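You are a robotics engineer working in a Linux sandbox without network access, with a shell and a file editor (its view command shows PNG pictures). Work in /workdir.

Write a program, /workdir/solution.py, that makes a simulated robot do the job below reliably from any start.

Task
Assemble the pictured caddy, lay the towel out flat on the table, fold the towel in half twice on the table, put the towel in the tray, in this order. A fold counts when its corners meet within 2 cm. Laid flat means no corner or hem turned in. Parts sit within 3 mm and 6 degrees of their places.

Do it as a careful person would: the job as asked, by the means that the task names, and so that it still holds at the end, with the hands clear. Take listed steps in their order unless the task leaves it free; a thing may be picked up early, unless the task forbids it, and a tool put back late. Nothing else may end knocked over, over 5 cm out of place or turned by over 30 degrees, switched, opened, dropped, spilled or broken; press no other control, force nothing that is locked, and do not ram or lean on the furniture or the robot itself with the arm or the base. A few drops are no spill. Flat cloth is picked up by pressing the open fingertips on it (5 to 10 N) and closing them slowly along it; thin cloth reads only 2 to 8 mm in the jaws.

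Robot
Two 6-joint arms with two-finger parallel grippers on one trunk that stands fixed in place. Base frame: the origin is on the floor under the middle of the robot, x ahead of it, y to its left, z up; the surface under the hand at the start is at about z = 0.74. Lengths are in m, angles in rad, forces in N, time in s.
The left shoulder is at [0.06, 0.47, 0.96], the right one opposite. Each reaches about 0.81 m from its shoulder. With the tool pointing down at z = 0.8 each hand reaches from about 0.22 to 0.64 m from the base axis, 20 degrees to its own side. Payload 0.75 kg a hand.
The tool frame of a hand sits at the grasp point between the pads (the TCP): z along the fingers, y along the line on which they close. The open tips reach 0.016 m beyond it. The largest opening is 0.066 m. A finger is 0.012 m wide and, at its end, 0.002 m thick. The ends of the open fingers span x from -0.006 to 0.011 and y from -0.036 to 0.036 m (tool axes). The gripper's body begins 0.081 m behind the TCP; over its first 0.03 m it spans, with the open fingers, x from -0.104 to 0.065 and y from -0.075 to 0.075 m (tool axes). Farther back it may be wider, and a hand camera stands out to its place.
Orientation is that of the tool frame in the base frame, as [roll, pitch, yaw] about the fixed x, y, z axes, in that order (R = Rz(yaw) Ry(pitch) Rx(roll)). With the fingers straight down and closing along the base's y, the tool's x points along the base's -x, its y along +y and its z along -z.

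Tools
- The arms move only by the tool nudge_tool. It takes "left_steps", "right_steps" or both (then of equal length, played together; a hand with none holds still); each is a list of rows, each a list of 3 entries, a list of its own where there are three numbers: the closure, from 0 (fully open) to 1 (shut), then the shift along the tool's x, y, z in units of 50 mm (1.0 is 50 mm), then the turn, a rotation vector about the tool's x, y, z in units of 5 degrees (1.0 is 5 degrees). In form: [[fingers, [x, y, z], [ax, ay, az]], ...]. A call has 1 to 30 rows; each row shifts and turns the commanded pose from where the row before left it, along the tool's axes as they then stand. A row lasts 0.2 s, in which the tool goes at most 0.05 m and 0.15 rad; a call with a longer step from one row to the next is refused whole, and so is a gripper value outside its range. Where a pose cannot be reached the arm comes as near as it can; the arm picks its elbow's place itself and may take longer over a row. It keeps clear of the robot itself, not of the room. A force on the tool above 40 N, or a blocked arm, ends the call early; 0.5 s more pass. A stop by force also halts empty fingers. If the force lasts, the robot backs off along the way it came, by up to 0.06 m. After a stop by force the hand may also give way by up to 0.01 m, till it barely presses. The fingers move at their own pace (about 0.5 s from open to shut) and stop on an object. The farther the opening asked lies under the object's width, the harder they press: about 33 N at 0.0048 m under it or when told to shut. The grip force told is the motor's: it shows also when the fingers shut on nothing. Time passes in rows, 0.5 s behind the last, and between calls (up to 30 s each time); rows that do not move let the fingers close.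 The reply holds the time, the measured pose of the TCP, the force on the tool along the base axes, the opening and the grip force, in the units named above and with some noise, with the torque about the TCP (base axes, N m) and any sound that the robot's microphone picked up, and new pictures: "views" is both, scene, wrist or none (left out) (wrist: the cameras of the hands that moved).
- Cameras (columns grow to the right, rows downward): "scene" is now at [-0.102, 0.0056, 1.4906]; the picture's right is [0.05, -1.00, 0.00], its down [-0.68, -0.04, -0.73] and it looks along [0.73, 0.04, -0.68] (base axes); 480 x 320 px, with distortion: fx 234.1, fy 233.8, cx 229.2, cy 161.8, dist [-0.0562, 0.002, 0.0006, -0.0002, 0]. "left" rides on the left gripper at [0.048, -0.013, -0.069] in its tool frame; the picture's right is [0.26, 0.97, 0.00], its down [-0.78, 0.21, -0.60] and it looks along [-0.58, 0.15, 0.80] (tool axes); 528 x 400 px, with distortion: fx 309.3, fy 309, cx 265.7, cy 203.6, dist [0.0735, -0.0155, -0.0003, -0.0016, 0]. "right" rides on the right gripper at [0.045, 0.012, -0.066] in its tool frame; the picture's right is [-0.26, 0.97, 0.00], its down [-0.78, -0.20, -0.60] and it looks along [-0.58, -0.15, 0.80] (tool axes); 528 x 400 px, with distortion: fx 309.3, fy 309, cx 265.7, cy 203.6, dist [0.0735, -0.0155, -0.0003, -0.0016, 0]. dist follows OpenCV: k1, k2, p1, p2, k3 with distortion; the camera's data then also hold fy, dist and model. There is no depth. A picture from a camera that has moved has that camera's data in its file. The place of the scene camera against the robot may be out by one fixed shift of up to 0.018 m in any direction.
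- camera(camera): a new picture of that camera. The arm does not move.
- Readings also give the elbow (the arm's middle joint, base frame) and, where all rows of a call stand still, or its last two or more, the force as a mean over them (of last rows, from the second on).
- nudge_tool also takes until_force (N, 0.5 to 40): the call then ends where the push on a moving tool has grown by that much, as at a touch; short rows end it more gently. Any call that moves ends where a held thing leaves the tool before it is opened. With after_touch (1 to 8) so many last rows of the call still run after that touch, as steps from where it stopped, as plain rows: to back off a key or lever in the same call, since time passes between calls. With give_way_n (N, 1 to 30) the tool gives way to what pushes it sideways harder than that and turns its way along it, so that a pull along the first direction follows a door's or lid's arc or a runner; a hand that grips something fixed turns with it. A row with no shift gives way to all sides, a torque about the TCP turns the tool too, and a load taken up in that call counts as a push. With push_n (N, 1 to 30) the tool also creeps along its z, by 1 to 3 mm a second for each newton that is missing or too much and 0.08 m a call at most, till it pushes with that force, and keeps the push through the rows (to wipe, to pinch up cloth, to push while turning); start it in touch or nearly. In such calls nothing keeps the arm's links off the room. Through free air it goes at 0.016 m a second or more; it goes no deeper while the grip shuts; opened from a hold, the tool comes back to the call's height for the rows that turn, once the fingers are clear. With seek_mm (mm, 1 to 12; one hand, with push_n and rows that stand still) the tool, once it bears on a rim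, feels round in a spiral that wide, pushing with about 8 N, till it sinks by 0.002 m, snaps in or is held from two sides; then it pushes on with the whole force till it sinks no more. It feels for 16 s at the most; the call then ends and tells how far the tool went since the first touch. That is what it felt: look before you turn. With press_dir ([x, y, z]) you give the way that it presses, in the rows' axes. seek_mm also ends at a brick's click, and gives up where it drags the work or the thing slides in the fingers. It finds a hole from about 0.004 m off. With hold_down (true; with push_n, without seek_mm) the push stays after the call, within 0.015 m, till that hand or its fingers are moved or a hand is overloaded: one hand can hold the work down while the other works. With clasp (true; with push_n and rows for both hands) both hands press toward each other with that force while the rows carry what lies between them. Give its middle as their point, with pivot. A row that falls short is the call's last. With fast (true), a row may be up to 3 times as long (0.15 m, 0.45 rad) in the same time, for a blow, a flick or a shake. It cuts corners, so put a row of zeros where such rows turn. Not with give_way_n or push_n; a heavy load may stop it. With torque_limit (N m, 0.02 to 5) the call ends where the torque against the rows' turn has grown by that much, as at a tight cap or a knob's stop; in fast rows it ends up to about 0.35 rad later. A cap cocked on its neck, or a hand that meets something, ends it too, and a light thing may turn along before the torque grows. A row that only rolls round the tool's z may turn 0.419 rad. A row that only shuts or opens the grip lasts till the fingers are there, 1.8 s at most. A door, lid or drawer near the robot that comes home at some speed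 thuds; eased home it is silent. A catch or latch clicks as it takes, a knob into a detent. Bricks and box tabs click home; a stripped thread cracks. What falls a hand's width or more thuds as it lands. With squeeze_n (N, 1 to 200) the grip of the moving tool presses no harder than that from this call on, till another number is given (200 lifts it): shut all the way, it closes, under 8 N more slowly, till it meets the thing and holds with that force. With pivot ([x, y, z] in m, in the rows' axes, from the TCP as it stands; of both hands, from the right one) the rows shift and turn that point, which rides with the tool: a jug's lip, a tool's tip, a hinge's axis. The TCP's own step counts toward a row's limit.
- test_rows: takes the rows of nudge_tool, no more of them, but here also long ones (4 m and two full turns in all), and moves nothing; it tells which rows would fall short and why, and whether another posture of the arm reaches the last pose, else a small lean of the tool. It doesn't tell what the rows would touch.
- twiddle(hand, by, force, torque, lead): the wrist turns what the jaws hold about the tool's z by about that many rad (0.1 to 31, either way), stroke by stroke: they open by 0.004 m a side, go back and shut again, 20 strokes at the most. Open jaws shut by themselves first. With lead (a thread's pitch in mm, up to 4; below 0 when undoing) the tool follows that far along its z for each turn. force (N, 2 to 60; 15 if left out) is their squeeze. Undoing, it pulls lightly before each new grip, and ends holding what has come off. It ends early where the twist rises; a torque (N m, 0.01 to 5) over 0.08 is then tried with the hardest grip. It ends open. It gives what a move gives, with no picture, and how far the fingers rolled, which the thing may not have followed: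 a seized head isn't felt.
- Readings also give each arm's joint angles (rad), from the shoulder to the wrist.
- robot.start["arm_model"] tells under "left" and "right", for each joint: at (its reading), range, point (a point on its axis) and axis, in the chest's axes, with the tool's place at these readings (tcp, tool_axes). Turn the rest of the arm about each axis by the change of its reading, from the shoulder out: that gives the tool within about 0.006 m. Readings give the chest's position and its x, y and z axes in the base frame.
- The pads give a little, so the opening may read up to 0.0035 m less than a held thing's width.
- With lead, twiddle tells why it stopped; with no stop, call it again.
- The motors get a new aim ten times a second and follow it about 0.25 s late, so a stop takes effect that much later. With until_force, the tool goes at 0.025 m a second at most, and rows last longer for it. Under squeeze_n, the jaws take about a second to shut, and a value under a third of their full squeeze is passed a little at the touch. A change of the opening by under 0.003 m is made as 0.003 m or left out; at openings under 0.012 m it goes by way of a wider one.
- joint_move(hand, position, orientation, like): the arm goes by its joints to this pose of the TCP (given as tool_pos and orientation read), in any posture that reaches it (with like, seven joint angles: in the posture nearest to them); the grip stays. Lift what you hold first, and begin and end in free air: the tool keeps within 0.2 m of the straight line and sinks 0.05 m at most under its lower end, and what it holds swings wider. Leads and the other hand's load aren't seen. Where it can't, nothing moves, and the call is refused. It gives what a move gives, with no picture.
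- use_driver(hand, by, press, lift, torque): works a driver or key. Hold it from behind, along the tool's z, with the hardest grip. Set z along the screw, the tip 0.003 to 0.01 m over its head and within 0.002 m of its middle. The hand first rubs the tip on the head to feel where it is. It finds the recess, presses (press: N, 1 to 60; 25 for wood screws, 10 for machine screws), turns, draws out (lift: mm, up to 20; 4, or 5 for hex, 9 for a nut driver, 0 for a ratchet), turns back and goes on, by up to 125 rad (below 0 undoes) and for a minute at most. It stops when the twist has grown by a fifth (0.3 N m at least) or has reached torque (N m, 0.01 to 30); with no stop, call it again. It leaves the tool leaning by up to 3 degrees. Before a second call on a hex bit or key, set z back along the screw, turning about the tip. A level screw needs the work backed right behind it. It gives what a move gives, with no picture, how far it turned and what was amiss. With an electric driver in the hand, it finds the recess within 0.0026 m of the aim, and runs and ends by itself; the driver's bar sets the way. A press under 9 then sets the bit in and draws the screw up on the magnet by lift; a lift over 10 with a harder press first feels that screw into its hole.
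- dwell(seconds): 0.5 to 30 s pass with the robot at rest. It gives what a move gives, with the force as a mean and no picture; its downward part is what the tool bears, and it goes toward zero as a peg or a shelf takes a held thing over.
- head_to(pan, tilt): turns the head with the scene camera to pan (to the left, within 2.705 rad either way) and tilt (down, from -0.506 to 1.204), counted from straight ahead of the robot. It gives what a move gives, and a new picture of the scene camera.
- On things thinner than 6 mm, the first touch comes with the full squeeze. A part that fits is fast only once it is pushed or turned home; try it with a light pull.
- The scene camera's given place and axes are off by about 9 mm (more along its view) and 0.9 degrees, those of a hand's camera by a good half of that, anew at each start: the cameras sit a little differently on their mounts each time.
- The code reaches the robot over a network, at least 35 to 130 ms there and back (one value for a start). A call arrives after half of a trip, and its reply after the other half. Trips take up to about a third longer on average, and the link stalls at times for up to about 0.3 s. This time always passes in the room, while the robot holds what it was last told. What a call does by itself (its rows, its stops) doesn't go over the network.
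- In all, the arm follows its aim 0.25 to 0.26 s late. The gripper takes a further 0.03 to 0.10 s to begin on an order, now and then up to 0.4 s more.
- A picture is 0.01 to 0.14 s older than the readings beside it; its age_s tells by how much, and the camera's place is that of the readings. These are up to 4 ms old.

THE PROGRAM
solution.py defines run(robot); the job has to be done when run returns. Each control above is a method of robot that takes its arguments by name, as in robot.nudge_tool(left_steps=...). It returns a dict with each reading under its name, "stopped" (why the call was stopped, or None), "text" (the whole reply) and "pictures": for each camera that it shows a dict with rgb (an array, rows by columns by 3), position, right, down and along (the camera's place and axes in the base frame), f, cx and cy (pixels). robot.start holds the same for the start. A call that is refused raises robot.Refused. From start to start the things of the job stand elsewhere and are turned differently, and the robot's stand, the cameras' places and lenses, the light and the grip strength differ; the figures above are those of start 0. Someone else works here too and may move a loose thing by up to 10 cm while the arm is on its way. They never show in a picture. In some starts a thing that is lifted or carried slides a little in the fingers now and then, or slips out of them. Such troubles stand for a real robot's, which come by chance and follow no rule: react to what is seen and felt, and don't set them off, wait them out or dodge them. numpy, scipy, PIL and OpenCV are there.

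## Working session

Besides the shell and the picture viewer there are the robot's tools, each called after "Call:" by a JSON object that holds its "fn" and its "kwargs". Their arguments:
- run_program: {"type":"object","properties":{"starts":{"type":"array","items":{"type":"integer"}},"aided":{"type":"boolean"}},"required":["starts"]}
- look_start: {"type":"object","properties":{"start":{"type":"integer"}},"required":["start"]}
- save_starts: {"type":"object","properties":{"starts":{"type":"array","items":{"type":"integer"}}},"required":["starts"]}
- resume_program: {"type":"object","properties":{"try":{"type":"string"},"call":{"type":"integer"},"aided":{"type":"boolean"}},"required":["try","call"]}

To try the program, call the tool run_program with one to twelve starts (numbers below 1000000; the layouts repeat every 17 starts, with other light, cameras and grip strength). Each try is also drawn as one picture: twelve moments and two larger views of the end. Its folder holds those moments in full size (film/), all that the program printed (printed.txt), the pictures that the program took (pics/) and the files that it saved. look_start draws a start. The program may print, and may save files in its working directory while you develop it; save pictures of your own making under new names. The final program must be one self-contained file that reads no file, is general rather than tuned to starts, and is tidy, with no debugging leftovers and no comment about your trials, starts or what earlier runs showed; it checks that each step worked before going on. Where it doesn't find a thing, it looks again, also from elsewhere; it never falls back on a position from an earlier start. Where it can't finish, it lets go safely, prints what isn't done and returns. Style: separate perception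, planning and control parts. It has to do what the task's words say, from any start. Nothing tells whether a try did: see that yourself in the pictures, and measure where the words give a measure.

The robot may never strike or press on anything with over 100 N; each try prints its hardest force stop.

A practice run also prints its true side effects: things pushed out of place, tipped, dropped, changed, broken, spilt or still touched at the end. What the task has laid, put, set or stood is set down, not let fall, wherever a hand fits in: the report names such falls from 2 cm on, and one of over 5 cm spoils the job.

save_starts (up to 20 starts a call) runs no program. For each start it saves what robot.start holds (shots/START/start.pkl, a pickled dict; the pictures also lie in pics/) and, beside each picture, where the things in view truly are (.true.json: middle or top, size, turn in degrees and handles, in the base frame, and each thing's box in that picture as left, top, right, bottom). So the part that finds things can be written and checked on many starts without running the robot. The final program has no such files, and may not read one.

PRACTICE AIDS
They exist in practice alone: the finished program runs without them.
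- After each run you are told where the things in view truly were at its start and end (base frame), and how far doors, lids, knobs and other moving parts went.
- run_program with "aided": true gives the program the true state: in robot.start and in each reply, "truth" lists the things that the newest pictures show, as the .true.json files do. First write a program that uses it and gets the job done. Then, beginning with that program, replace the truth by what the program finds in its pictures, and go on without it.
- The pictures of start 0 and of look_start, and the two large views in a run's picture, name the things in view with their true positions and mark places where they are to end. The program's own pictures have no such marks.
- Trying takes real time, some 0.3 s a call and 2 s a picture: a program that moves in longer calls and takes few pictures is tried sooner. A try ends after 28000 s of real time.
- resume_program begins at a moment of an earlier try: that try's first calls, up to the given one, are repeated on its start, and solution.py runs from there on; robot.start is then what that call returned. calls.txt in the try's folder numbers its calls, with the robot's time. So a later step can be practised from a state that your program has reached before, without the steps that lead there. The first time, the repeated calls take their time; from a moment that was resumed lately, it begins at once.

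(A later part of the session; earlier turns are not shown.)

Call:
{"fn": "run_program", "kwargs": {"starts": [12,13,14,15,16,17,18,20,22,24,25,27], "aided": true}}

```text
start 12: the program ran to its end; ended at 718 s after 308 calls; force stops 0; side effects: tea towel is still touched; picture: runs/050_start12/film.png
truly, at the start (base frame, m): sink caddy middle [0.31, -0.445, 0.751], turned 106.0 degrees; soap grid middle [0.542, -0.313, 0.758], turned -140.0 degrees; brush cup middle [0.491, -0.441, 0.773], turned -171.0 degrees; olive soap middle [0.423, -0.414, 0.76], turned -89.0 degrees; pot brush middle [0.691, -0.468, 0.757], turned 112.0 degrees; towel middle [0.478, 0.36, 0.762], its own corners [[0.542, 0.324, 0.748], [0.427, 0.221, 0.757], [0.478, 0.32, 0.797], [0.532, 0.548, 0.741]], 26% lying open; table top [0.645, -0.31, 0.74], turned 90.0 degrees; towel tray top [0.44, -0.119, 0.744], turned -91.0 degrees; tray middle [0.44, -0.119, 0.754], turned -91.0 degrees; yellow soap board middle [0.51, -0.368, 0.744], turned -89.0 degrees
truly, at the end (base frame, m): sink caddy middle [0.31, -0.445, 0.751], turned 106.0 degrees; soap grid middle [0.542, -0.313, 0.758], turned -140.0 degrees; brush cup middle [0.491, -0.441, 0.773], turned -171.0 degrees; olive soap middle [0.423, -0.414, 0.76], turned -89.0 degrees; pot brush middle [0.691, -0.468, 0.757], turned 112.0 degrees; towel middle [0.444, 0.254, 0.768], its own corners [[0.494, 0.283, 0.744], [0.359, 0.269, 0.741], [0.4, 0.252, 0.741], [0.408, 0.236, 0.791]], 25% lying open; table top [0.645, -0.31, 0.74], turned 90.0 degrees; towel tray top [0.44, -0.119, 0.744], turned -91.0 degrees; tray middle [0.44, -0.119, 0.754], turned -91.0 degrees
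EXC RuntimeError('time limit')

start 13: the program ran to its end; ended at 697 s after 311 calls; force stops 1, the hardest at 40 N; side effects: tea towel is still touched; picture: runs/050_start13/film.png
truly, at the start (base frame, m): sink caddy middle [0.332, -0.456, 0.751], turned -70.0 degrees; soap grid middle [0.473, -0.431, 0.758], turned 79.0 degrees; brush cup middle [0.527, -0.546, 0.773], turned -25.0 degrees; olive soap middle [0.582, -0.452, 0.76], turned 143.0 degrees; pot brush middle [0.685, -0.537, 0.756], turned 92.0 degrees; towel middle [0.449, 0.305, 0.763], its own corners [[0.489, 0.223, 0.758], [0.385, 0.201, 0.744], [0.417, 0.342, 0.776], [0.572, 0.448, 0.741]], 25% lying open; table top [0.645, -0.41, 0.74], turned 90.0 degrees; towel tray top [0.465, -0.216, 0.744], turned -93.0 degrees; tray middle [0.465, -0.216, 0.754], turned -93.0 degrees; yellow soap board middle [0.505, -0.465, 0.744], turned -90.0 degrees; caddy leaflet middle [0.771, -0.287, 0.873], turned -81.0 degrees
truly, at the end (base frame, m): sink caddy middle [0.332, -0.456, 0.751], turned -70.0 degrees; soap grid middle [0.473, -0.431, 0.758], turned 79.0 degrees; brush cup middle [0.527, -0.546, 0.773], turned -25.0 degrees; olive soap middle [0.582, -0.452, 0.76], turned 143.0 degrees; pot brush middle [0.685, -0.537, 0.756], turned 92.0 degrees; towel middle [0.317, 0.142, 1.002], its own corners [[0.333, 0.365, 1.05], [0.315, 0.193, 0.891], [0.268, -0.076, 0.898], [0.346, 0.027, 0.956]], 17% lying open; table top [0.645, -0.41, 0.74], turned 90.0 degrees; towel tray top [0.465, -0.216, 0.744], turned -93.0 degrees; tray middle [0.465, -0.216, 0.754], turned -93.0 degrees
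EXC RuntimeError('time limit')

start 14: the program ran to its end; ended at 741 s after 329 calls; force stops 0; side effects: tea towel is still touched; picture: runs/050_start14/film.png
truly, at the start (base frame, m): sink caddy middle [0.358, -0.392, 0.751], turned -94.0 degrees; soap grid middle [0.501, -0.366, 0.758], turned 76.0 degrees; brush cup middle [0.479, -0.52, 0.771], turned 132.0 degrees; olive soap middle [0.632, -0.34, 0.76], turned 146.0 degrees; pot brush middle [0.572, -0.473, 0.79], turned 18.0 degrees; towel middle [0.53, 0.299, 0.764], its own corners [[0.599, 0.265, 0.748], [0.493, 0.185, 0.741], [0.514, 0.313, 0.818], [0.562, 0.482, 0.741]], 23% lying open; table top [0.695, -0.36, 0.74], turned 90.0 degrees; towel tray top [0.566, -0.157, 0.744], turned -90.0 degrees; tray middle [0.566, -0.157, 0.754], turned -90.0 degrees; yellow soap board middle [0.555, -0.415, 0.744], turned -90.0 degrees
truly, at the end (base frame, m): sink caddy middle [0.358, -0.392, 0.751], turned -94.0 degrees; soap grid middle [0.501, -0.366, 0.758], turned 76.0 degrees; brush cup middle [0.479, -0.52, 0.771], turned 132.0 degrees; olive soap middle [0.632, -0.34, 0.76], turned 146.0 degrees; pot brush middle [0.572, -0.473, 0.79], turned 18.0 degrees; towel middle [0.423, 0.246, 0.94], its own corners [[0.414, 0.466, 1.096], [0.442, 0.474, 0.809], [0.43, 0.018, 0.79], [0.419, 0.054, 1.071]], 15% lying open; table top [0.695, -0.36, 0.74], turned 90.0 degrees; towel tray top [0.566, -0.157, 0.744], turned -90.0 degrees; tray middle [0.566, -0.157, 0.754], turned -90.0 degrees
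EXC RuntimeError('time limit')

start 15: the program ran to its end; ended at 719 s after 292 calls; force stops 0; side effects: tea towel is still touched; picture: runs/050_start15/film.png
truly, at the start (base frame, m): sink caddy middle [0.328, -0.628, 0.751], turned -84.0 degrees; soap grid middle [0.471, -0.533, 0.758], turned -93.0 degrees; brush cup middle [0.521, -0.626, 0.773], turned 86.0 degrees; olive soap middle [0.569, -0.514, 0.76], turned 24.0 degrees; pot brush middle [0.597, -0.631, 0.79], turned 121.0 degrees; towel middle [0.404, 0.172, 0.762], its own corners [[0.449, 0.093, 0.744], [0.325, 0.09, 0.741], [0.436, 0.14, 0.768], [0.531, 0.296, 0.741]], 24% lying open; table top [0.645, -0.51, 0.74], turned 90.0 degrees; towel tray top [0.503, -0.298, 0.744], turned -98.0 degrees; tray middle [0.503, -0.298, 0.754], turned -98.0 degrees; yellow soap board middle [0.516, -0.579, 0.744], turned -93.0 degrees
truly, at the end (base frame, m): sink caddy middle [0.328, -0.628, 0.751], turned -84.0 degrees; soap grid middle [0.471, -0.533, 0.758], turned -93.0 degrees; towel middle [0.45, 0.125, 0.742], its own corners [[0.315, -0.107, 0.743], [0.602, -0.086, 0.757], [0.599, 0.372, 0.745], [0.299, 0.332, 0.741]], 94% lying open; table top [0.645, -0.51, 0.74], turned 90.0 degrees; tray middle [0.503, -0.298, 0.754], turned -98.0 degrees
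EXC RuntimeError('time limit')

start 16: the program ran to its end; ended at 762 s after 318 calls; force stops 0; side effects: tea towel is still touched; picture: runs/050_start16/film.png
truly, at the start (base frame, m): sink caddy middle [0.383, -0.537, 0.751], turned -97.0 degrees; soap grid middle [0.535, -0.481, 0.758], turned 36.0 degrees; brush cup middle [0.552, -0.614, 0.773], turned 35.0 degrees; olive soap middle [0.654, -0.515, 0.759], turned -35.0 degrees; pot brush middle [0.64, -0.608, 0.79], turned -25.0 degrees; towel middle [0.478, 0.214, 0.762], its own corners [[0.519, 0.147, 0.741], [0.429, 0.088, 0.747], [0.497, 0.245, 0.784], [0.517, 0.39, 0.741]], 24% lying open; table top [0.695, -0.46, 0.74], turned 90.0 degrees; towel tray top [0.498, -0.268, 0.744], turned -97.0 degrees; tray middle [0.498, -0.268, 0.754], turned -97.0 degrees; yellow soap board middle [0.56, -0.532, 0.744], turned -84.0 degrees
truly, at the end (base frame, m): sink caddy middle [0.383, -0.537, 0.751], turned -97.0 degrees; olive soap middle [0.654, -0.515, 0.759], turned -35.0 degrees; pot brush middle [0.64, -0.608, 0.79], turned -25.0 degrees; towel middle [0.481, 0.167, 0.743], its own corners [[0.336, -0.071, 0.742], [0.623, -0.056, 0.763], [0.651, 0.404, 0.743], [0.339, 0.391, 0.747]], 94% lying open; table top [0.695, -0.46, 0.74], turned 90.0 degrees; towel tray top [0.498, -0.268, 0.744], turned -97.0 degrees; tray middle [0.498, -0.268, 0.754], turned -97.0 degrees
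EXC RuntimeError('time limit')

start 17: the program ran to its end; ended at 793 s after 334 calls; force stops 0; side effects: tea towel is still touched; picture: runs/050_start17/film.png
truly, at the start (base frame, m): sink caddy middle [0.32, -0.446, 0.751], turned -92.0 degrees; soap grid middle [0.445, -0.432, 0.758], turned -84.0 degrees; brush cup middle [0.457, -0.567, 0.773], turned 96.0 degrees; olive soap middle [0.575, -0.41, 0.76], turned -93.0 degrees; pot brush middle [0.642, -0.639, 0.756], turned 52.0 degrees; towel middle [0.507, 0.237, 0.761], its own corners [[0.552, 0.225, 0.741], [0.433, 0.115, 0.752], [0.53, 0.194, 0.797], [0.531, 0.417, 0.741]], 25% lying open; table top [0.645, -0.41, 0.74], turned 90.0 degrees; towel tray top [0.474, -0.195, 0.744], turned -96.0 degrees; tray middle [0.474, -0.195, 0.754], turned -96.0 degrees; yellow soap board middle [0.496, -0.47, 0.744], turned -84.0 degrees
truly, at the end (base frame, m): sink caddy middle [0.32, -0.446, 0.751], turned -92.0 degrees; soap grid middle [0.445, -0.432, 0.758], turned -84.0 degrees; brush cup middle [0.457, -0.567, 0.773], turned 96.0 degrees; olive soap middle [0.575, -0.41, 0.76], turned -93.0 degrees; towel middle [0.514, 0.116, 0.87], its own corners [[0.61, 0.048, 1.028], [0.625, 0.111, 0.874], [0.398, 0.065, 0.748], [0.378, 0.074, 0.742]], 17% lying open; towel tray top [0.474, -0.195, 0.744], turned -96.0 degrees; tray middle [0.474, -0.195, 0.754], turned -96.0 degrees
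EXC RuntimeError('time limit')

start 18: the program ran to its end; ended at 791 s after 324 calls; force stops 0; side effects: tea towel is still touched; picture: runs/050_start18/film.png
truly, at the start (base frame, m): sink caddy middle [0.382, -0.482, 0.751], turned 73.0 degrees; soap grid middle [0.548, -0.432, 0.758], turned -6.0 degrees; brush cup middle [0.506, -0.5, 0.773], turned -93.0 degrees; olive soap middle [0.642, -0.377, 0.76], turned 99.0 degrees; pot brush middle [0.578, -0.516, 0.79], turned 177.0 degrees; towel middle [0.515, 0.301, 0.762], its own corners [[0.542, 0.238, 0.745], [0.424, 0.237, 0.741], [0.56, 0.283, 0.781], [0.676, 0.394, 0.741]], 25% lying open; table top [0.695, -0.36, 0.74], turned 90.0 degrees; towel tray top [0.542, -0.145, 0.744], turned -77.0 degrees; tray middle [0.542, -0.145, 0.754], turned -77.0 degrees
truly, at the end (base frame, m): sink caddy middle [0.382, -0.482, 0.751], turned 73.0 degrees; towel middle [0.547, 0.11, 0.857], its own corners [[0.364, 0.029, 0.746], [0.445, 0.135, 0.741], [0.642, 0.151, 1.08], [0.702, 0.131, 0.852]], 21% lying open; towel tray top [0.542, -0.145, 0.744], turned -77.0 degrees; tray middle [0.542, -0.145, 0.754], turned -77.0 degrees
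EXC RuntimeError('time limit')

start 20: the program ran to its end; ended at 754 s after 310 calls; force stops 0; side effects: tea towel is still touched; picture: runs/050_start20/film.png
truly, at the start (base frame, m): sink caddy middle [0.319, -0.424, 0.751], turned -62.0 degrees; soap grid middle [0.44, -0.306, 0.758], turned 89.0 degrees; brush cup middle [0.454, -0.474, 0.77], turned -71.0 degrees; olive soap middle [0.566, -0.333, 0.76], turned -179.0 degrees; pot brush middle [0.552, -0.405, 0.79], turned 113.0 degrees; towel middle [0.513, 0.357, 0.765], its own corners [[0.578, 0.318, 0.742], [0.455, 0.25, 0.769], [0.497, 0.309, 0.809], [0.583, 0.545, 0.741]], 24% lying open; table top [0.645, -0.31, 0.74], turned 90.0 degrees; towel tray top [0.469, -0.088, 0.744], turned -106.0 degrees; tray middle [0.469, -0.088, 0.754], turned -106.0 degrees; yellow soap board middle [0.505, -0.365, 0.744], turned -90.0 degrees
truly, at the end (base frame, m): sink caddy middle [0.319, -0.424, 0.751], turned -62.0 degrees; brush cup middle [0.454, -0.474, 0.77], turned -71.0 degrees; olive soap middle [0.566, -0.333, 0.76], turned -179.0 degrees; pot brush middle [0.552, -0.405, 0.79], turned 113.0 degrees; towel middle [0.515, 0.204, 0.859], its own corners [[0.625, 0.161, 0.778], [0.606, 0.258, 1.055], [0.554, 0.314, 0.747], [0.329, 0.13, 0.749]], 21% lying open; table top [0.645, -0.31, 0.74], turned 90.0 degrees; tray middle [0.469, -0.088, 0.754], turned -106.0 degrees
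EXC RuntimeError('time limit')

start 22: the program ran to its end; ended at 733 s after 346 calls; force stops 0; side effects: tea towel is still touched; picture: runs/050_start22/film.png
truly, at the start (base frame, m): sink caddy middle [0.362, -0.569, 0.751], turned -94.0 degrees; soap grid middle [0.485, -0.484, 0.758], turned 105.0 degrees; brush cup middle [0.55, -0.6, 0.773], turned 82.0 degrees; olive soap middle [0.629, -0.461, 0.76], turned -120.0 degrees; pot brush middle [0.632, -0.548, 0.79], turned 50.0 degrees; towel middle [0.499, 0.232, 0.764], its own corners [[0.541, 0.146, 0.744], [0.433, 0.125, 0.773], [0.521, 0.174, 0.797], [0.569, 0.411, 0.741]], 23% lying open; table top [0.695, -0.46, 0.74], turned 90.0 degrees; towel tray top [0.54, -0.256, 0.744], turned -100.0 degrees; tray middle [0.54, -0.256, 0.754], turned -100.0 degrees
truly, at the end (base frame, m): sink caddy middle [0.362, -0.569, 0.751], turned -94.0 degrees; brush cup middle [0.55, -0.6, 0.773], turned 82.0 degrees; olive soap middle [0.629, -0.461, 0.76], turned -120.0 degrees; pot brush middle [0.632, -0.548, 0.79], turned 50.0 degrees; towel middle [0.426, 0.166, 0.742], its own corners [[0.501, -0.073, 0.749], [0.461, -0.054, 0.77], [0.461, 0.403, 0.744], [0.513, 0.393, 0.759]], 51% lying open; table top [0.695, -0.46, 0.74], turned 90.0 degrees; towel tray top [0.54, -0.256, 0.744], turned -100.0 degrees; tray middle [0.54, -0.256, 0.754], turned -100.0 degrees
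EXC RuntimeError('time limit')

start 24: the program ran to its end; ended at 758 s after 344 calls; force stops 1, the hardest at 42 N; side effects: none; picture: runs/050_start24/film.png
truly, at the start (base frame, m): sink caddy middle [0.379, -0.559, 0.751], turned -87.0 degrees; soap grid middle [0.501, -0.402, 0.758], turned -77.0 degrees; brush cup middle [0.481, -0.574, 0.77], turned -91.0 degrees; olive soap middle [0.652, -0.455, 0.759], turned -107.0 degrees; pot brush middle [0.503, -0.492, 0.79], turned -51.0 degrees; towel middle [0.525, 0.265, 0.759], its own corners [[0.573, 0.225, 0.742], [0.458, 0.17, 0.741], [0.546, 0.24, 0.786], [0.646, 0.442, 0.741]], 28% lying open; table top [0.695, -0.41, 0.74], turned 90.0 degrees; towel tray top [0.518, -0.202, 0.744], turned -93.0 degrees; tray middle [0.518, -0.202, 0.754], turned -93.0 degrees; yellow soap board middle [0.555, -0.465, 0.744], turned -90.0 degrees
truly, at the end (base frame, m): sink caddy middle [0.379, -0.559, 0.751], turned -87.0 degrees; soap grid middle [0.501, -0.402, 0.758], turned -77.0 degrees; brush cup middle [0.481, -0.574, 0.77], turned -91.0 degrees; towel middle [0.489, 0.214, 0.743], its own corners [[0.551, -0.01, 0.743], [0.389, 0.013, 0.75], [0.329, 0.442, 0.741], [0.537, 0.439, 0.759]], 77% lying open; towel tray top [0.518, -0.202, 0.744], turned -93.0 degrees; tray middle [0.518, -0.202, 0.754], turned -93.0 degrees
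EXC RuntimeError('time limit')

start 25: the program ran to its end; ended at 724 s after 288 calls; force stops 0; side effects: none; picture: runs/050_start25/film.png
truly, at the start (base frame, m): sink caddy middle [0.325, -0.493, 0.751], turned -61.0 degrees; soap grid middle [0.505, -0.4, 0.758], turned -91.0 degrees; brush cup middle [0.461, -0.481, 0.773], turned -91.0 degrees; olive soap middle [0.598, -0.413, 0.76], turned -176.0 degrees; pot brush middle [0.555, -0.483, 0.79], turned -91.0 degrees; towel middle [0.501, 0.326, 0.759], its own corners [[0.527, 0.235, 0.741], [0.399, 0.288, 0.774], [0.463, 0.361, 0.747], [0.683, 0.432, 0.741]], 28% lying open; table top [0.645, -0.36, 0.74], turned 90.0 degrees; towel tray top [0.476, -0.14, 0.744], turned -80.0 degrees; tray middle [0.476, -0.14, 0.754], turned -80.0 degrees; yellow soap board middle [0.509, -0.424, 0.744], turned -91.0 degrees
truly, at the end (base frame, m): sink caddy middle [0.325, -0.493, 0.751], turned -61.0 degrees; soap grid middle [0.505, -0.4, 0.758], turned -91.0 degrees; brush cup middle [0.461, -0.481, 0.773], turned -91.0 degrees; olive soap middle [0.598, -0.413, 0.76], turned -176.0 degrees; pot brush middle [0.555, -0.483, 0.79], turned -91.0 degrees; towel middle [0.399, 0.253, 0.749], its own corners [[0.425, -0.011, 0.746], [0.37, 0.158, 0.747], [0.449, 0.499, 0.753], [0.322, 0.338, 0.743]], 35% lying open; table top [0.645, -0.36, 0.74], turned 90.0 degrees; towel tray top [0.476, -0.14, 0.744], turned -80.0 degrees
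EXC RuntimeError('time limit')

start 27: the program ran to its end; ended at 803 s after 343 calls; force stops 1, the hardest at 40 N; side effects: tea towel is still touched; picture: runs/050_start27/film.png
truly, at the start (base frame, m): sink caddy middle [0.361, -0.5, 0.751], turned -94.0 degrees; soap grid middle [0.534, -0.375, 0.758], turned -95.0 degrees; brush cup middle [0.525, -0.475, 0.773], turned -95.0 degrees; olive soap middle [0.652, -0.403, 0.76], turned -71.0 degrees; pot brush middle [0.596, -0.495, 0.79], turned 159.0 degrees; towel middle [0.462, 0.333, 0.762], its own corners [[0.503, 0.273, 0.765], [0.394, 0.239, 0.741], [0.53, 0.329, 0.795], [0.546, 0.431, 0.744]], 23% lying open; table top [0.695, -0.36, 0.74], turned 90.0 degrees; towel tray top [0.532, -0.178, 0.744], turned -91.0 degrees; tray middle [0.532, -0.178, 0.754], turned -91.0 degrees
truly, at the end (base frame, m): sink caddy middle [0.361, -0.5, 0.751], turned -94.0 degrees; soap grid middle [0.534, -0.375, 0.758], turned -95.0 degrees; brush cup middle [0.525, -0.475, 0.773], turned -95.0 degrees; olive soap middle [0.652, -0.403, 0.76], turned -71.0 degrees; pot brush middle [0.596, -0.495, 0.79], turned 159.0 degrees; towel middle [0.508, 0.264, 0.745], its own corners [[0.549, 0.475, 0.741], [0.396, 0.428, 0.757], [0.447, 0.062, 0.741], [0.546, 0.048, 0.743]], 58% lying open; table top [0.695, -0.36, 0.74], turned 90.0 degrees; towel tray top [0.532, -0.178, 0.744], turned -91.0 degrees
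EXC RuntimeError('time limit')
```

```bash
cd /workdir; cat dev/n.sh; dev/n.sh 050 'variant|FLAT|DONE|TRAY|LOST|RETRY|MOVE|stop #' 130
```

```text
#!/bin/bash
# n.sh RUN [grep pattern]: compact notes
for d in /workdir/runs/$1*; do echo "== $(basename $d)"; grep -v -E '^(Traceback|  File|    |$)' $d/notes.txt | grep -E "${2:-.}" | sed -e 's/0\././g; s/, /,/g; s/corners//; s/  */ /g' | cut -c1-${3:-170}; done
== 050_start12
variant True Bite(opening=.03,outer=.005,tilt=.0,sweep=.0,thinnest=.001)
 stop # 39 stopped in row 5 (left hand): the held thing left the tool; the comman
 stop # 57 stopped in row 10 (left hand): the force on the tool changed by as muc
MOVE turn 402
 stop # 76 stopped in row 9 (left hand): the force on the tool changed by as much
MOVE turn 406
MOVE turn 432
 stop # 124 stopped in row 4 (right hand): the held thing left the tool; the comma
MOVE turn 432
 stop # 160 stopped in row 4 (left hand): the held thing left the tool; the comman
 stop # 205 stopped in row 2 (left hand): the held thing left the tool; the comman
 stop # 212 stopped in row 3 (left hand): the force on the tool changed by as much
MOVE turn 362
RETRY # 265 a place on the towel is out of reach <- lay_flat take_long_hem take_tip tip_pinch edge_pinch pinch_pose
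== 050_start13
variant False Bite(opening=.03,outer=.005,tilt=.0,sweep=.0,thinnest=.001)
 stop # 55 stopped in row 5 (left hand): the force on the tool changed by as much
MOVE turn 416
TRAY MOVED [ .462 -.2175 .74 ] [ .4748 -.2185 .74 ]
 stop # 66 stopped in row 3 (left hand): the held thing left the tool; the comman
MOVE turn 432
 stop # 96 stopped in row 2 (right hand): the held thing left the tool; the comma
 stop # 112 stopped in row 6 (right hand): the held thing left the tool; the comma
 stop # 131 stopped in row 4 (left hand): the force on the tool changed by as much
MOVE fling 424
MOVE slide right [12,0]
TRAY MOVED [ .4742 -.2184 .74 ] [ .462 -.2175 .74 ]
MOVE fling 432
 stop # 169 stopped in row 3 (right hand): the held thing left the tool; the comma
MOVE turn 432
 stop # 206 stopped in row 4 (left hand): the force on the tool changed by as much
MOVE turn 430
 stop # 222 stopped in row 5 (left hand): the held thing left the tool; the comman
 stop # 229 stopped in row 2 (left hand): the held thing left the tool; the comman
 stop # 260 stopped in row 3 (left hand): the force on the tool changed by as much
MOVE turn 403
 stop # 309 stopped in row 9 (right hand): the force on the tool passed its limit 
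RETRY # 309 a move ended early: stopped in row 9 (right hand): the force on the tool passed its limit at 40 N (the readings are fr
== 050_start14
variant True Bite(opening=.03,outer=-.006,tilt=.02,sweep=.0,thinnest=.001)
 stop # 60 stopped in row 4 (left hand): the force on the tool changed by as much
MOVE turn 399
 stop # 84 stopped in row 3 (left hand): the held thing left the tool; the comman
 stop # 93 stopped in row 4 (left hand): the force on the tool changed by as much
MOVE turn 405
 stop # 106 stopped in row 3 (left hand): the held thing left the tool; the comman
 stop # 120 stopped in row 2 (left hand): the held thing left the tool; the comman
 stop # 123 stopped in row 5 (left hand): the held thing left the tool; the comman
 stop # 139 stopped in row 7 (left hand): the force on the tool changed by as much
MOVE turn 402
 stop # 167 stopped in row 3 (left hand): the force on the tool changed by as much
MOVE turn 337
RETRY # 194 a place on the towel is out of reach <- lay_flat take_diagonal take_tip tip_pinch edge_pinch pinch_pose
RETRY # 244 the towel did not open along its diagonal <- lay_flat take_long_hem upper_peak
 stop # 280 stopped in row 3 (right hand): the held thing left the tool; the comma
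 stop # 300 stopped in row 11 (left hand): the force on the tool changed by as muc
MOVE turn 424
== 050_start15
variant False Bite(opening=.03,outer=-.006,tilt=.02,sweep=.0,thinnest=.001)
RETRY # 61 no corner of the towel was caught <- lay_flat take_diagonal
 stop # 104 stopped in row 5 (right hand): the held thing left the tool; the comma
RETRY # 119 the towel did not open along its diagonal <- lay_flat take_long_hem upper_peak
RETRY # 140 the towel is not in view <- lay_flat take_diagonal take_tip look_closely close_up __init__
MOVE fetch
 stop # 172 stopped in row 5 (left hand): the held thing left the tool; the comman
RETRY # 222 the towel did not open along its diagonal <- lay_flat take_long_hem upper_peak
 stop # 233 stopped in row 2 (right hand): the held thing left the tool; the comma
MOVE turn 432
 stop # 267 stopped in row 3 (left hand): the force on the tool changed by as much
MOVE fling 424
 stop # 279 stopped in row 2 (left hand): the held thing left the tool; the comman
 stop # 288 stopped in row 3 (left hand): the force on the tool changed by as much
== 050_start16
variant True Bite(opening=.03,outer=.005,tilt=.0,sweep=.0,thinnest=.001)
 stop # 26 stopped in row 2 (right hand): the held thing left the tool; the comma
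 stop # 56 stopped in row 5 (right hand): the held thing left the tool; the comma
RETRY # 60 a tip of the towel could not be pinched up <- lay_flat take_long_hem take_tip
 stop # 80 stopped in row 2 (left hand): the held thing left the tool; the comman
RETRY # 86 a place on the towel is out of reach <- lay_flat take_diagonal take_tip tip_pinch edge_pinch pinch_pose
MOVE turn 432
 stop # 177 stopped in row 4 (right hand): the held thing left the tool; the comma
MOVE turn 421
 stop # 217 stopped in row 3 (left hand): the held thing left the tool; the comman
 stop # 226 stopped in row 3 (left hand): the force on the tool changed by as much
MOVE turn 401
 stop # 244 stopped in row 3 (left hand): the force on the tool changed by as much
MOVE turn 425
 stop # 268 stopped in row 4 (left hand): the held thing left the tool; the comman
 stop # 283 stopped in row 3 (left hand): the force on the tool changed by as much
MOVE fling 424
 stop # 302 stopped in row 2 (left hand): the force on the tool changed by as much
MOVE fling 424
== 050_start17
variant False Bite(opening=.03,outer=-.006,tilt=.02,sweep=.0,thinnest=.001)
RETRY # 22 a place on the towel is out of reach <- lay_flat take_diagonal take_tip tip_pinch edge_pinch pinch_pose
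 stop # 66 stopped in row 5 (right hand): the held thing left the tool; the comma
 stop # 86 stopped in row 7 (left hand): the force on the tool changed by as much
MOVE turn 399
 stop # 97 stopped in row 2 (left hand): the held thing left the tool; the comman
 stop # 101 stopped in row 5 (left hand): the held thing left the tool; the comman
 stop # 118 stopped in row 6 (left hand): the force on the tool changed by as much
MOVE fling 431
MOVE slide right [6,25]
MOVE turn 432
MOVE turn 432
MOVE fling 432
 stop # 187 stopped in row 4 (left hand): the held thing left the tool; the comman
 stop # 201 stopped in row 2 (right hand): the held thing left the tool; the comma
MOVE fling 432
 stop # 222 stopped in row 3 (right hand): the held thing left the tool; the comma
MOVE turn 432
 stop # 264 stopped in row 5 (left hand): the held thing left the tool; the comman
 stop # 285 stopped in row 5 (right hand): the held thing left the tool; the comma
 stop # 295 stopped in row 5 (right hand): the held thing left the tool; the comma
 stop # 304 stopped in row 5 (right hand): the held thing left the tool; the comma
RETRY # 308 a tip of the towel could not be pinched up <- lay_flat take_diagonal take_tip
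== 050_start18
variant True Bite(opening=.03,outer=-.006,tilt=.02,sweep=.0,thinnest=.001)
 stop # 16 stopped in row 5 (left hand): the held thing left the tool; the comman
 stop # 72 stopped in row 3 (left hand): the force on the tool changed by as much
MOVE turn 376
RETRY # 82 a place on the towel is out of reach <- lay_flat take_side side_pinch edge_pinch pinch_pose
RETRY # 88 a place on the towel is out of reach <- lay_flat take_side side_pinch edge_pinch pinch_pose
RETRY # 140 the towel did not open along its diagonal <- lay_flat take_long_hem upper_peak
MOVE fetch
RETRY # 178 a place on the towel is out of reach <- lay_flat take_diagonal take_tip tip_pinch edge_pinch pinch_pose
 stop # 224 stopped in row 5 (left hand): the held thing left the tool; the comman
 stop # 233 stopped in row 5 (left hand): the held thing left the tool; the comman
 stop # 246 stopped in row 6 (left hand): the force on the tool changed by as much
MOVE turn 432
RETRY # 289 the towel did not open along its diagonal <- lay_flat take_long_hem upper_peak
 stop # 306 stopped in row 3 (left hand): the held thing left the tool; the comman
== 050_start20
variant False Bite(opening=.03,outer=.005,tilt=.0,sweep=.0,thinnest=.001)
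MOVE turn 431
 stop # 88 stopped in row 3 (left hand): the force on the tool changed by as much
MOVE turn 424
MOVE turn 431
MOVE fling 432
 stop # 158 stopped in row 4 (left hand): the force on the tool changed by as much
MOVE fling 424
 stop # 172 stopped in row 3 (right hand): the held thing left the tool; the comma
 stop # 181 stopped in row 8 (left hand): the force on the tool changed by as much
MOVE turn 423
 stop # 199 stopped in row 5 (left hand): the held thing left the tool; the comman
RETRY # 223 a place on the towel is out of reach <- lay_flat take_diagonal take_tip tip_pinch edge_pinch pinch_pose
 stop # 256 stopped in row 6 (right hand): the held thing left the tool; the comma
RETRY # 271 the towel did not open along its diagonal <- lay_flat take_long_hem upper_peak
== 050_start22
variant True Bite(opening=.03,outer=.005,tilt=.0,sweep=.0,thinnest=.001)
MOVE turn 432
 stop # 68 stopped in row 5 (right hand): the held thing left the tool; the comma
MOVE turn 432
 stop # 99 stopped in row 2 (left hand): the held thing left the tool; the comman
 stop # 119 stopped in row 3 (left hand): the force on the tool changed by as much
MOVE fling 424
 stop # 132 stopped in row 5 (left hand): the held thing left the tool; the comman
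 stop # 144 stopped in row 2 (left hand): the held thing left the tool; the comman
 stop # 151 stopped in row 3 (left hand): the force on the tool changed by as much
MOVE turn 424
 stop # 163 stopped in row 5 (left hand): the held thing left the tool; the comman
 stop # 176 stopped in row 5 (left hand): the held thing left the tool; the comman
 stop # 186 stopped in row 3 (left hand): the held thing left the tool; the comman
 stop # 193 stopped in row 3 (left hand): the force on the tool changed by as much
MOVE turn 424
 stop # 213 stopped in row 1 (left hand): the held thing left the tool; the comman
RETRY # 213 a move ended early: stopped in row 1 (left hand): the held thing left the tool; the commanded pose is now the measured
 stop # 229 stopped in row 3 (left hand): the force on the tool changed by as much
MOVE fling 424
 stop # 247 stopped in row 3 (left hand): the force on the tool changed by as much
MOVE fling 424
 stop # 265 stopped in row 3 (left hand): the force on the tool changed by as much
MOVE turn 424
 stop # 277 stopped in row 4 (left hand): the held thing left the tool; the comman
 stop # 294 stopped in row 7 (left hand): the force on the tool changed by as much
 stop # 298 stopped in row 8 (right hand): the held thing left the tool; the comma
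RETRY # 298 a move ended early: stopped in row 8 (right hand): the held thing left the tool; the commanded pose is now the measure
FLAT # 306 t 657 {} .93
 stop # 310 stopped in row 2 (left hand): the held thing left the tool; the comman
 stop # 324 stopped in row 2 (right hand): the held thing left the tool; the comma
DONE fold_sheet # 342 t 715 {'10': [27,29],'32': [50,52]} .5
== 050_start24
variant False Bite(opening=.03,outer=-.006,tilt=.02,sweep=.0,thinnest=.001)
 stop # 45 stopped in row 2 (left hand): the held thing left the tool; the comman
 stop # 58 stopped in row 3 (left hand): the force on the tool changed by as much
MOVE turn 409
 stop # 69 stopped in row 2 (right hand): the held thing left the tool; the comma
 stop # 83 stopped in row 5 (left hand): the held thing left the tool; the comman
 stop # 98 stopped in row 3 (left hand): the force on the tool changed by as much
MOVE turn 410
 stop # 109 stopped in row 2 (left hand): the held thing left the tool; the comman
 stop # 113 stopped in row 5 (right hand): the held thing left the tool; the comma
 stop # 124 stopped in row 11 (left hand): the force on the tool passed its limit 
RETRY # 124 a move ended early: stopped in row 11 (left hand): the force on the tool passed its limit at 42 N (the readings are fr
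MOVE slide left [14,477]
 stop # 144 stopped in row 2 (left hand): the held thing left the tool; the comman
 stop # 158 stopped in row 5 (right hand): the held thing left the tool; the comma
RETRY # 174 a side of the towel could not be pinched up <- lay_flat take_side
RETRY # 231 a tip of the towel could not be pinched up <- lay_flat take_diagonal take_tip
MOVE fetch
 stop # 315 stopped in row 6 (left hand): the force on the tool changed by as much
MOVE turn 394
 stop # 326 stopped in row 2 (right hand): the held thing left the tool; the comma
 stop # 335 stopped in row 3 (left hand): the force on the tool changed by as much
MOVE turn 424
== 050_start25
variant True Bite(opening=.03,outer=-.006,tilt=.02,sweep=.0,thinnest=.001)
 stop # 42 stopped in row 5 (left hand): the held thing left the tool; the comman
MOVE turn 432
 stop # 72 stopped in row 2 (left hand): the held thing left the tool; the comman
RETRY # 123 no corner of the towel was caught <- lay_flat take_diagonal
RETRY # 158 the towel did not open along its diagonal <- lay_flat take_long_hem upper_peak
 stop # 223 stopped in row 16 (left hand): the force on the tool changed by as muc
MOVE turn 404
RETRY # 282 the towel did not open along its diagonal <- lay_flat take_long_hem upper_peak
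== 050_start27
variant True Bite(opening=.03,outer=.005,tilt=.0,sweep=.0,thinnest=.001)
 stop # 49 stopped in row 5 (left hand): the held thing left the tool; the comman
 stop # 57 stopped in row 5 (left hand): the held thing left the tool; the comman
 stop # 65 stopped in row 5 (left hand): the held thing left the tool; the comman
RETRY # 69 a tip of the towel could not be pinched up <- lay_flat take_diagonal take_tip
 stop # 101 stopped in row 8 (right hand): the force on the tool passed its limit 
RETRY # 101 a move ended early: stopped in row 8 (right hand): the force on the tool passed its limit at 40 N (the readings are fr
 stop # 121 stopped in row 5 (left hand): the held thing left the tool; the comman
 stop # 130 stopped in row 5 (left hand): the held thing left the tool; the comman
 stop # 155 stopped in row 2 (left hand): the held thing left the tool; the comman
 stop # 170 stopped in row 5 (left hand): the held thing left the tool; the comman
RETRY # 174 a tip of the towel could not be pinched up <- lay_flat take_diagonal take_tip
MOVE fetch
 stop # 230 stopped in row 15 (left hand): the force on the tool changed by as muc
MOVE turn 420
 stop # 244 stopped in row 5 (left hand): the held thing left the tool; the comman
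 stop # 257 stopped in row 2 (left hand): the held thing left the tool; the comman
MOVE fling 431
 stop # 282 stopped in row 4 (left hand): the force on the tool changed by as much
MOVE turn 420
 stop # 301 stopped in row 3 (left hand): the force on the tool changed by as much
MOVE turn 388
 stop # 319 stopped in row 8 (left hand): the force on the tool changed by as much
MOVE turn 417
 stop # 337 stopped in row 4 (left hand): the held thing left the tool; the comman
```

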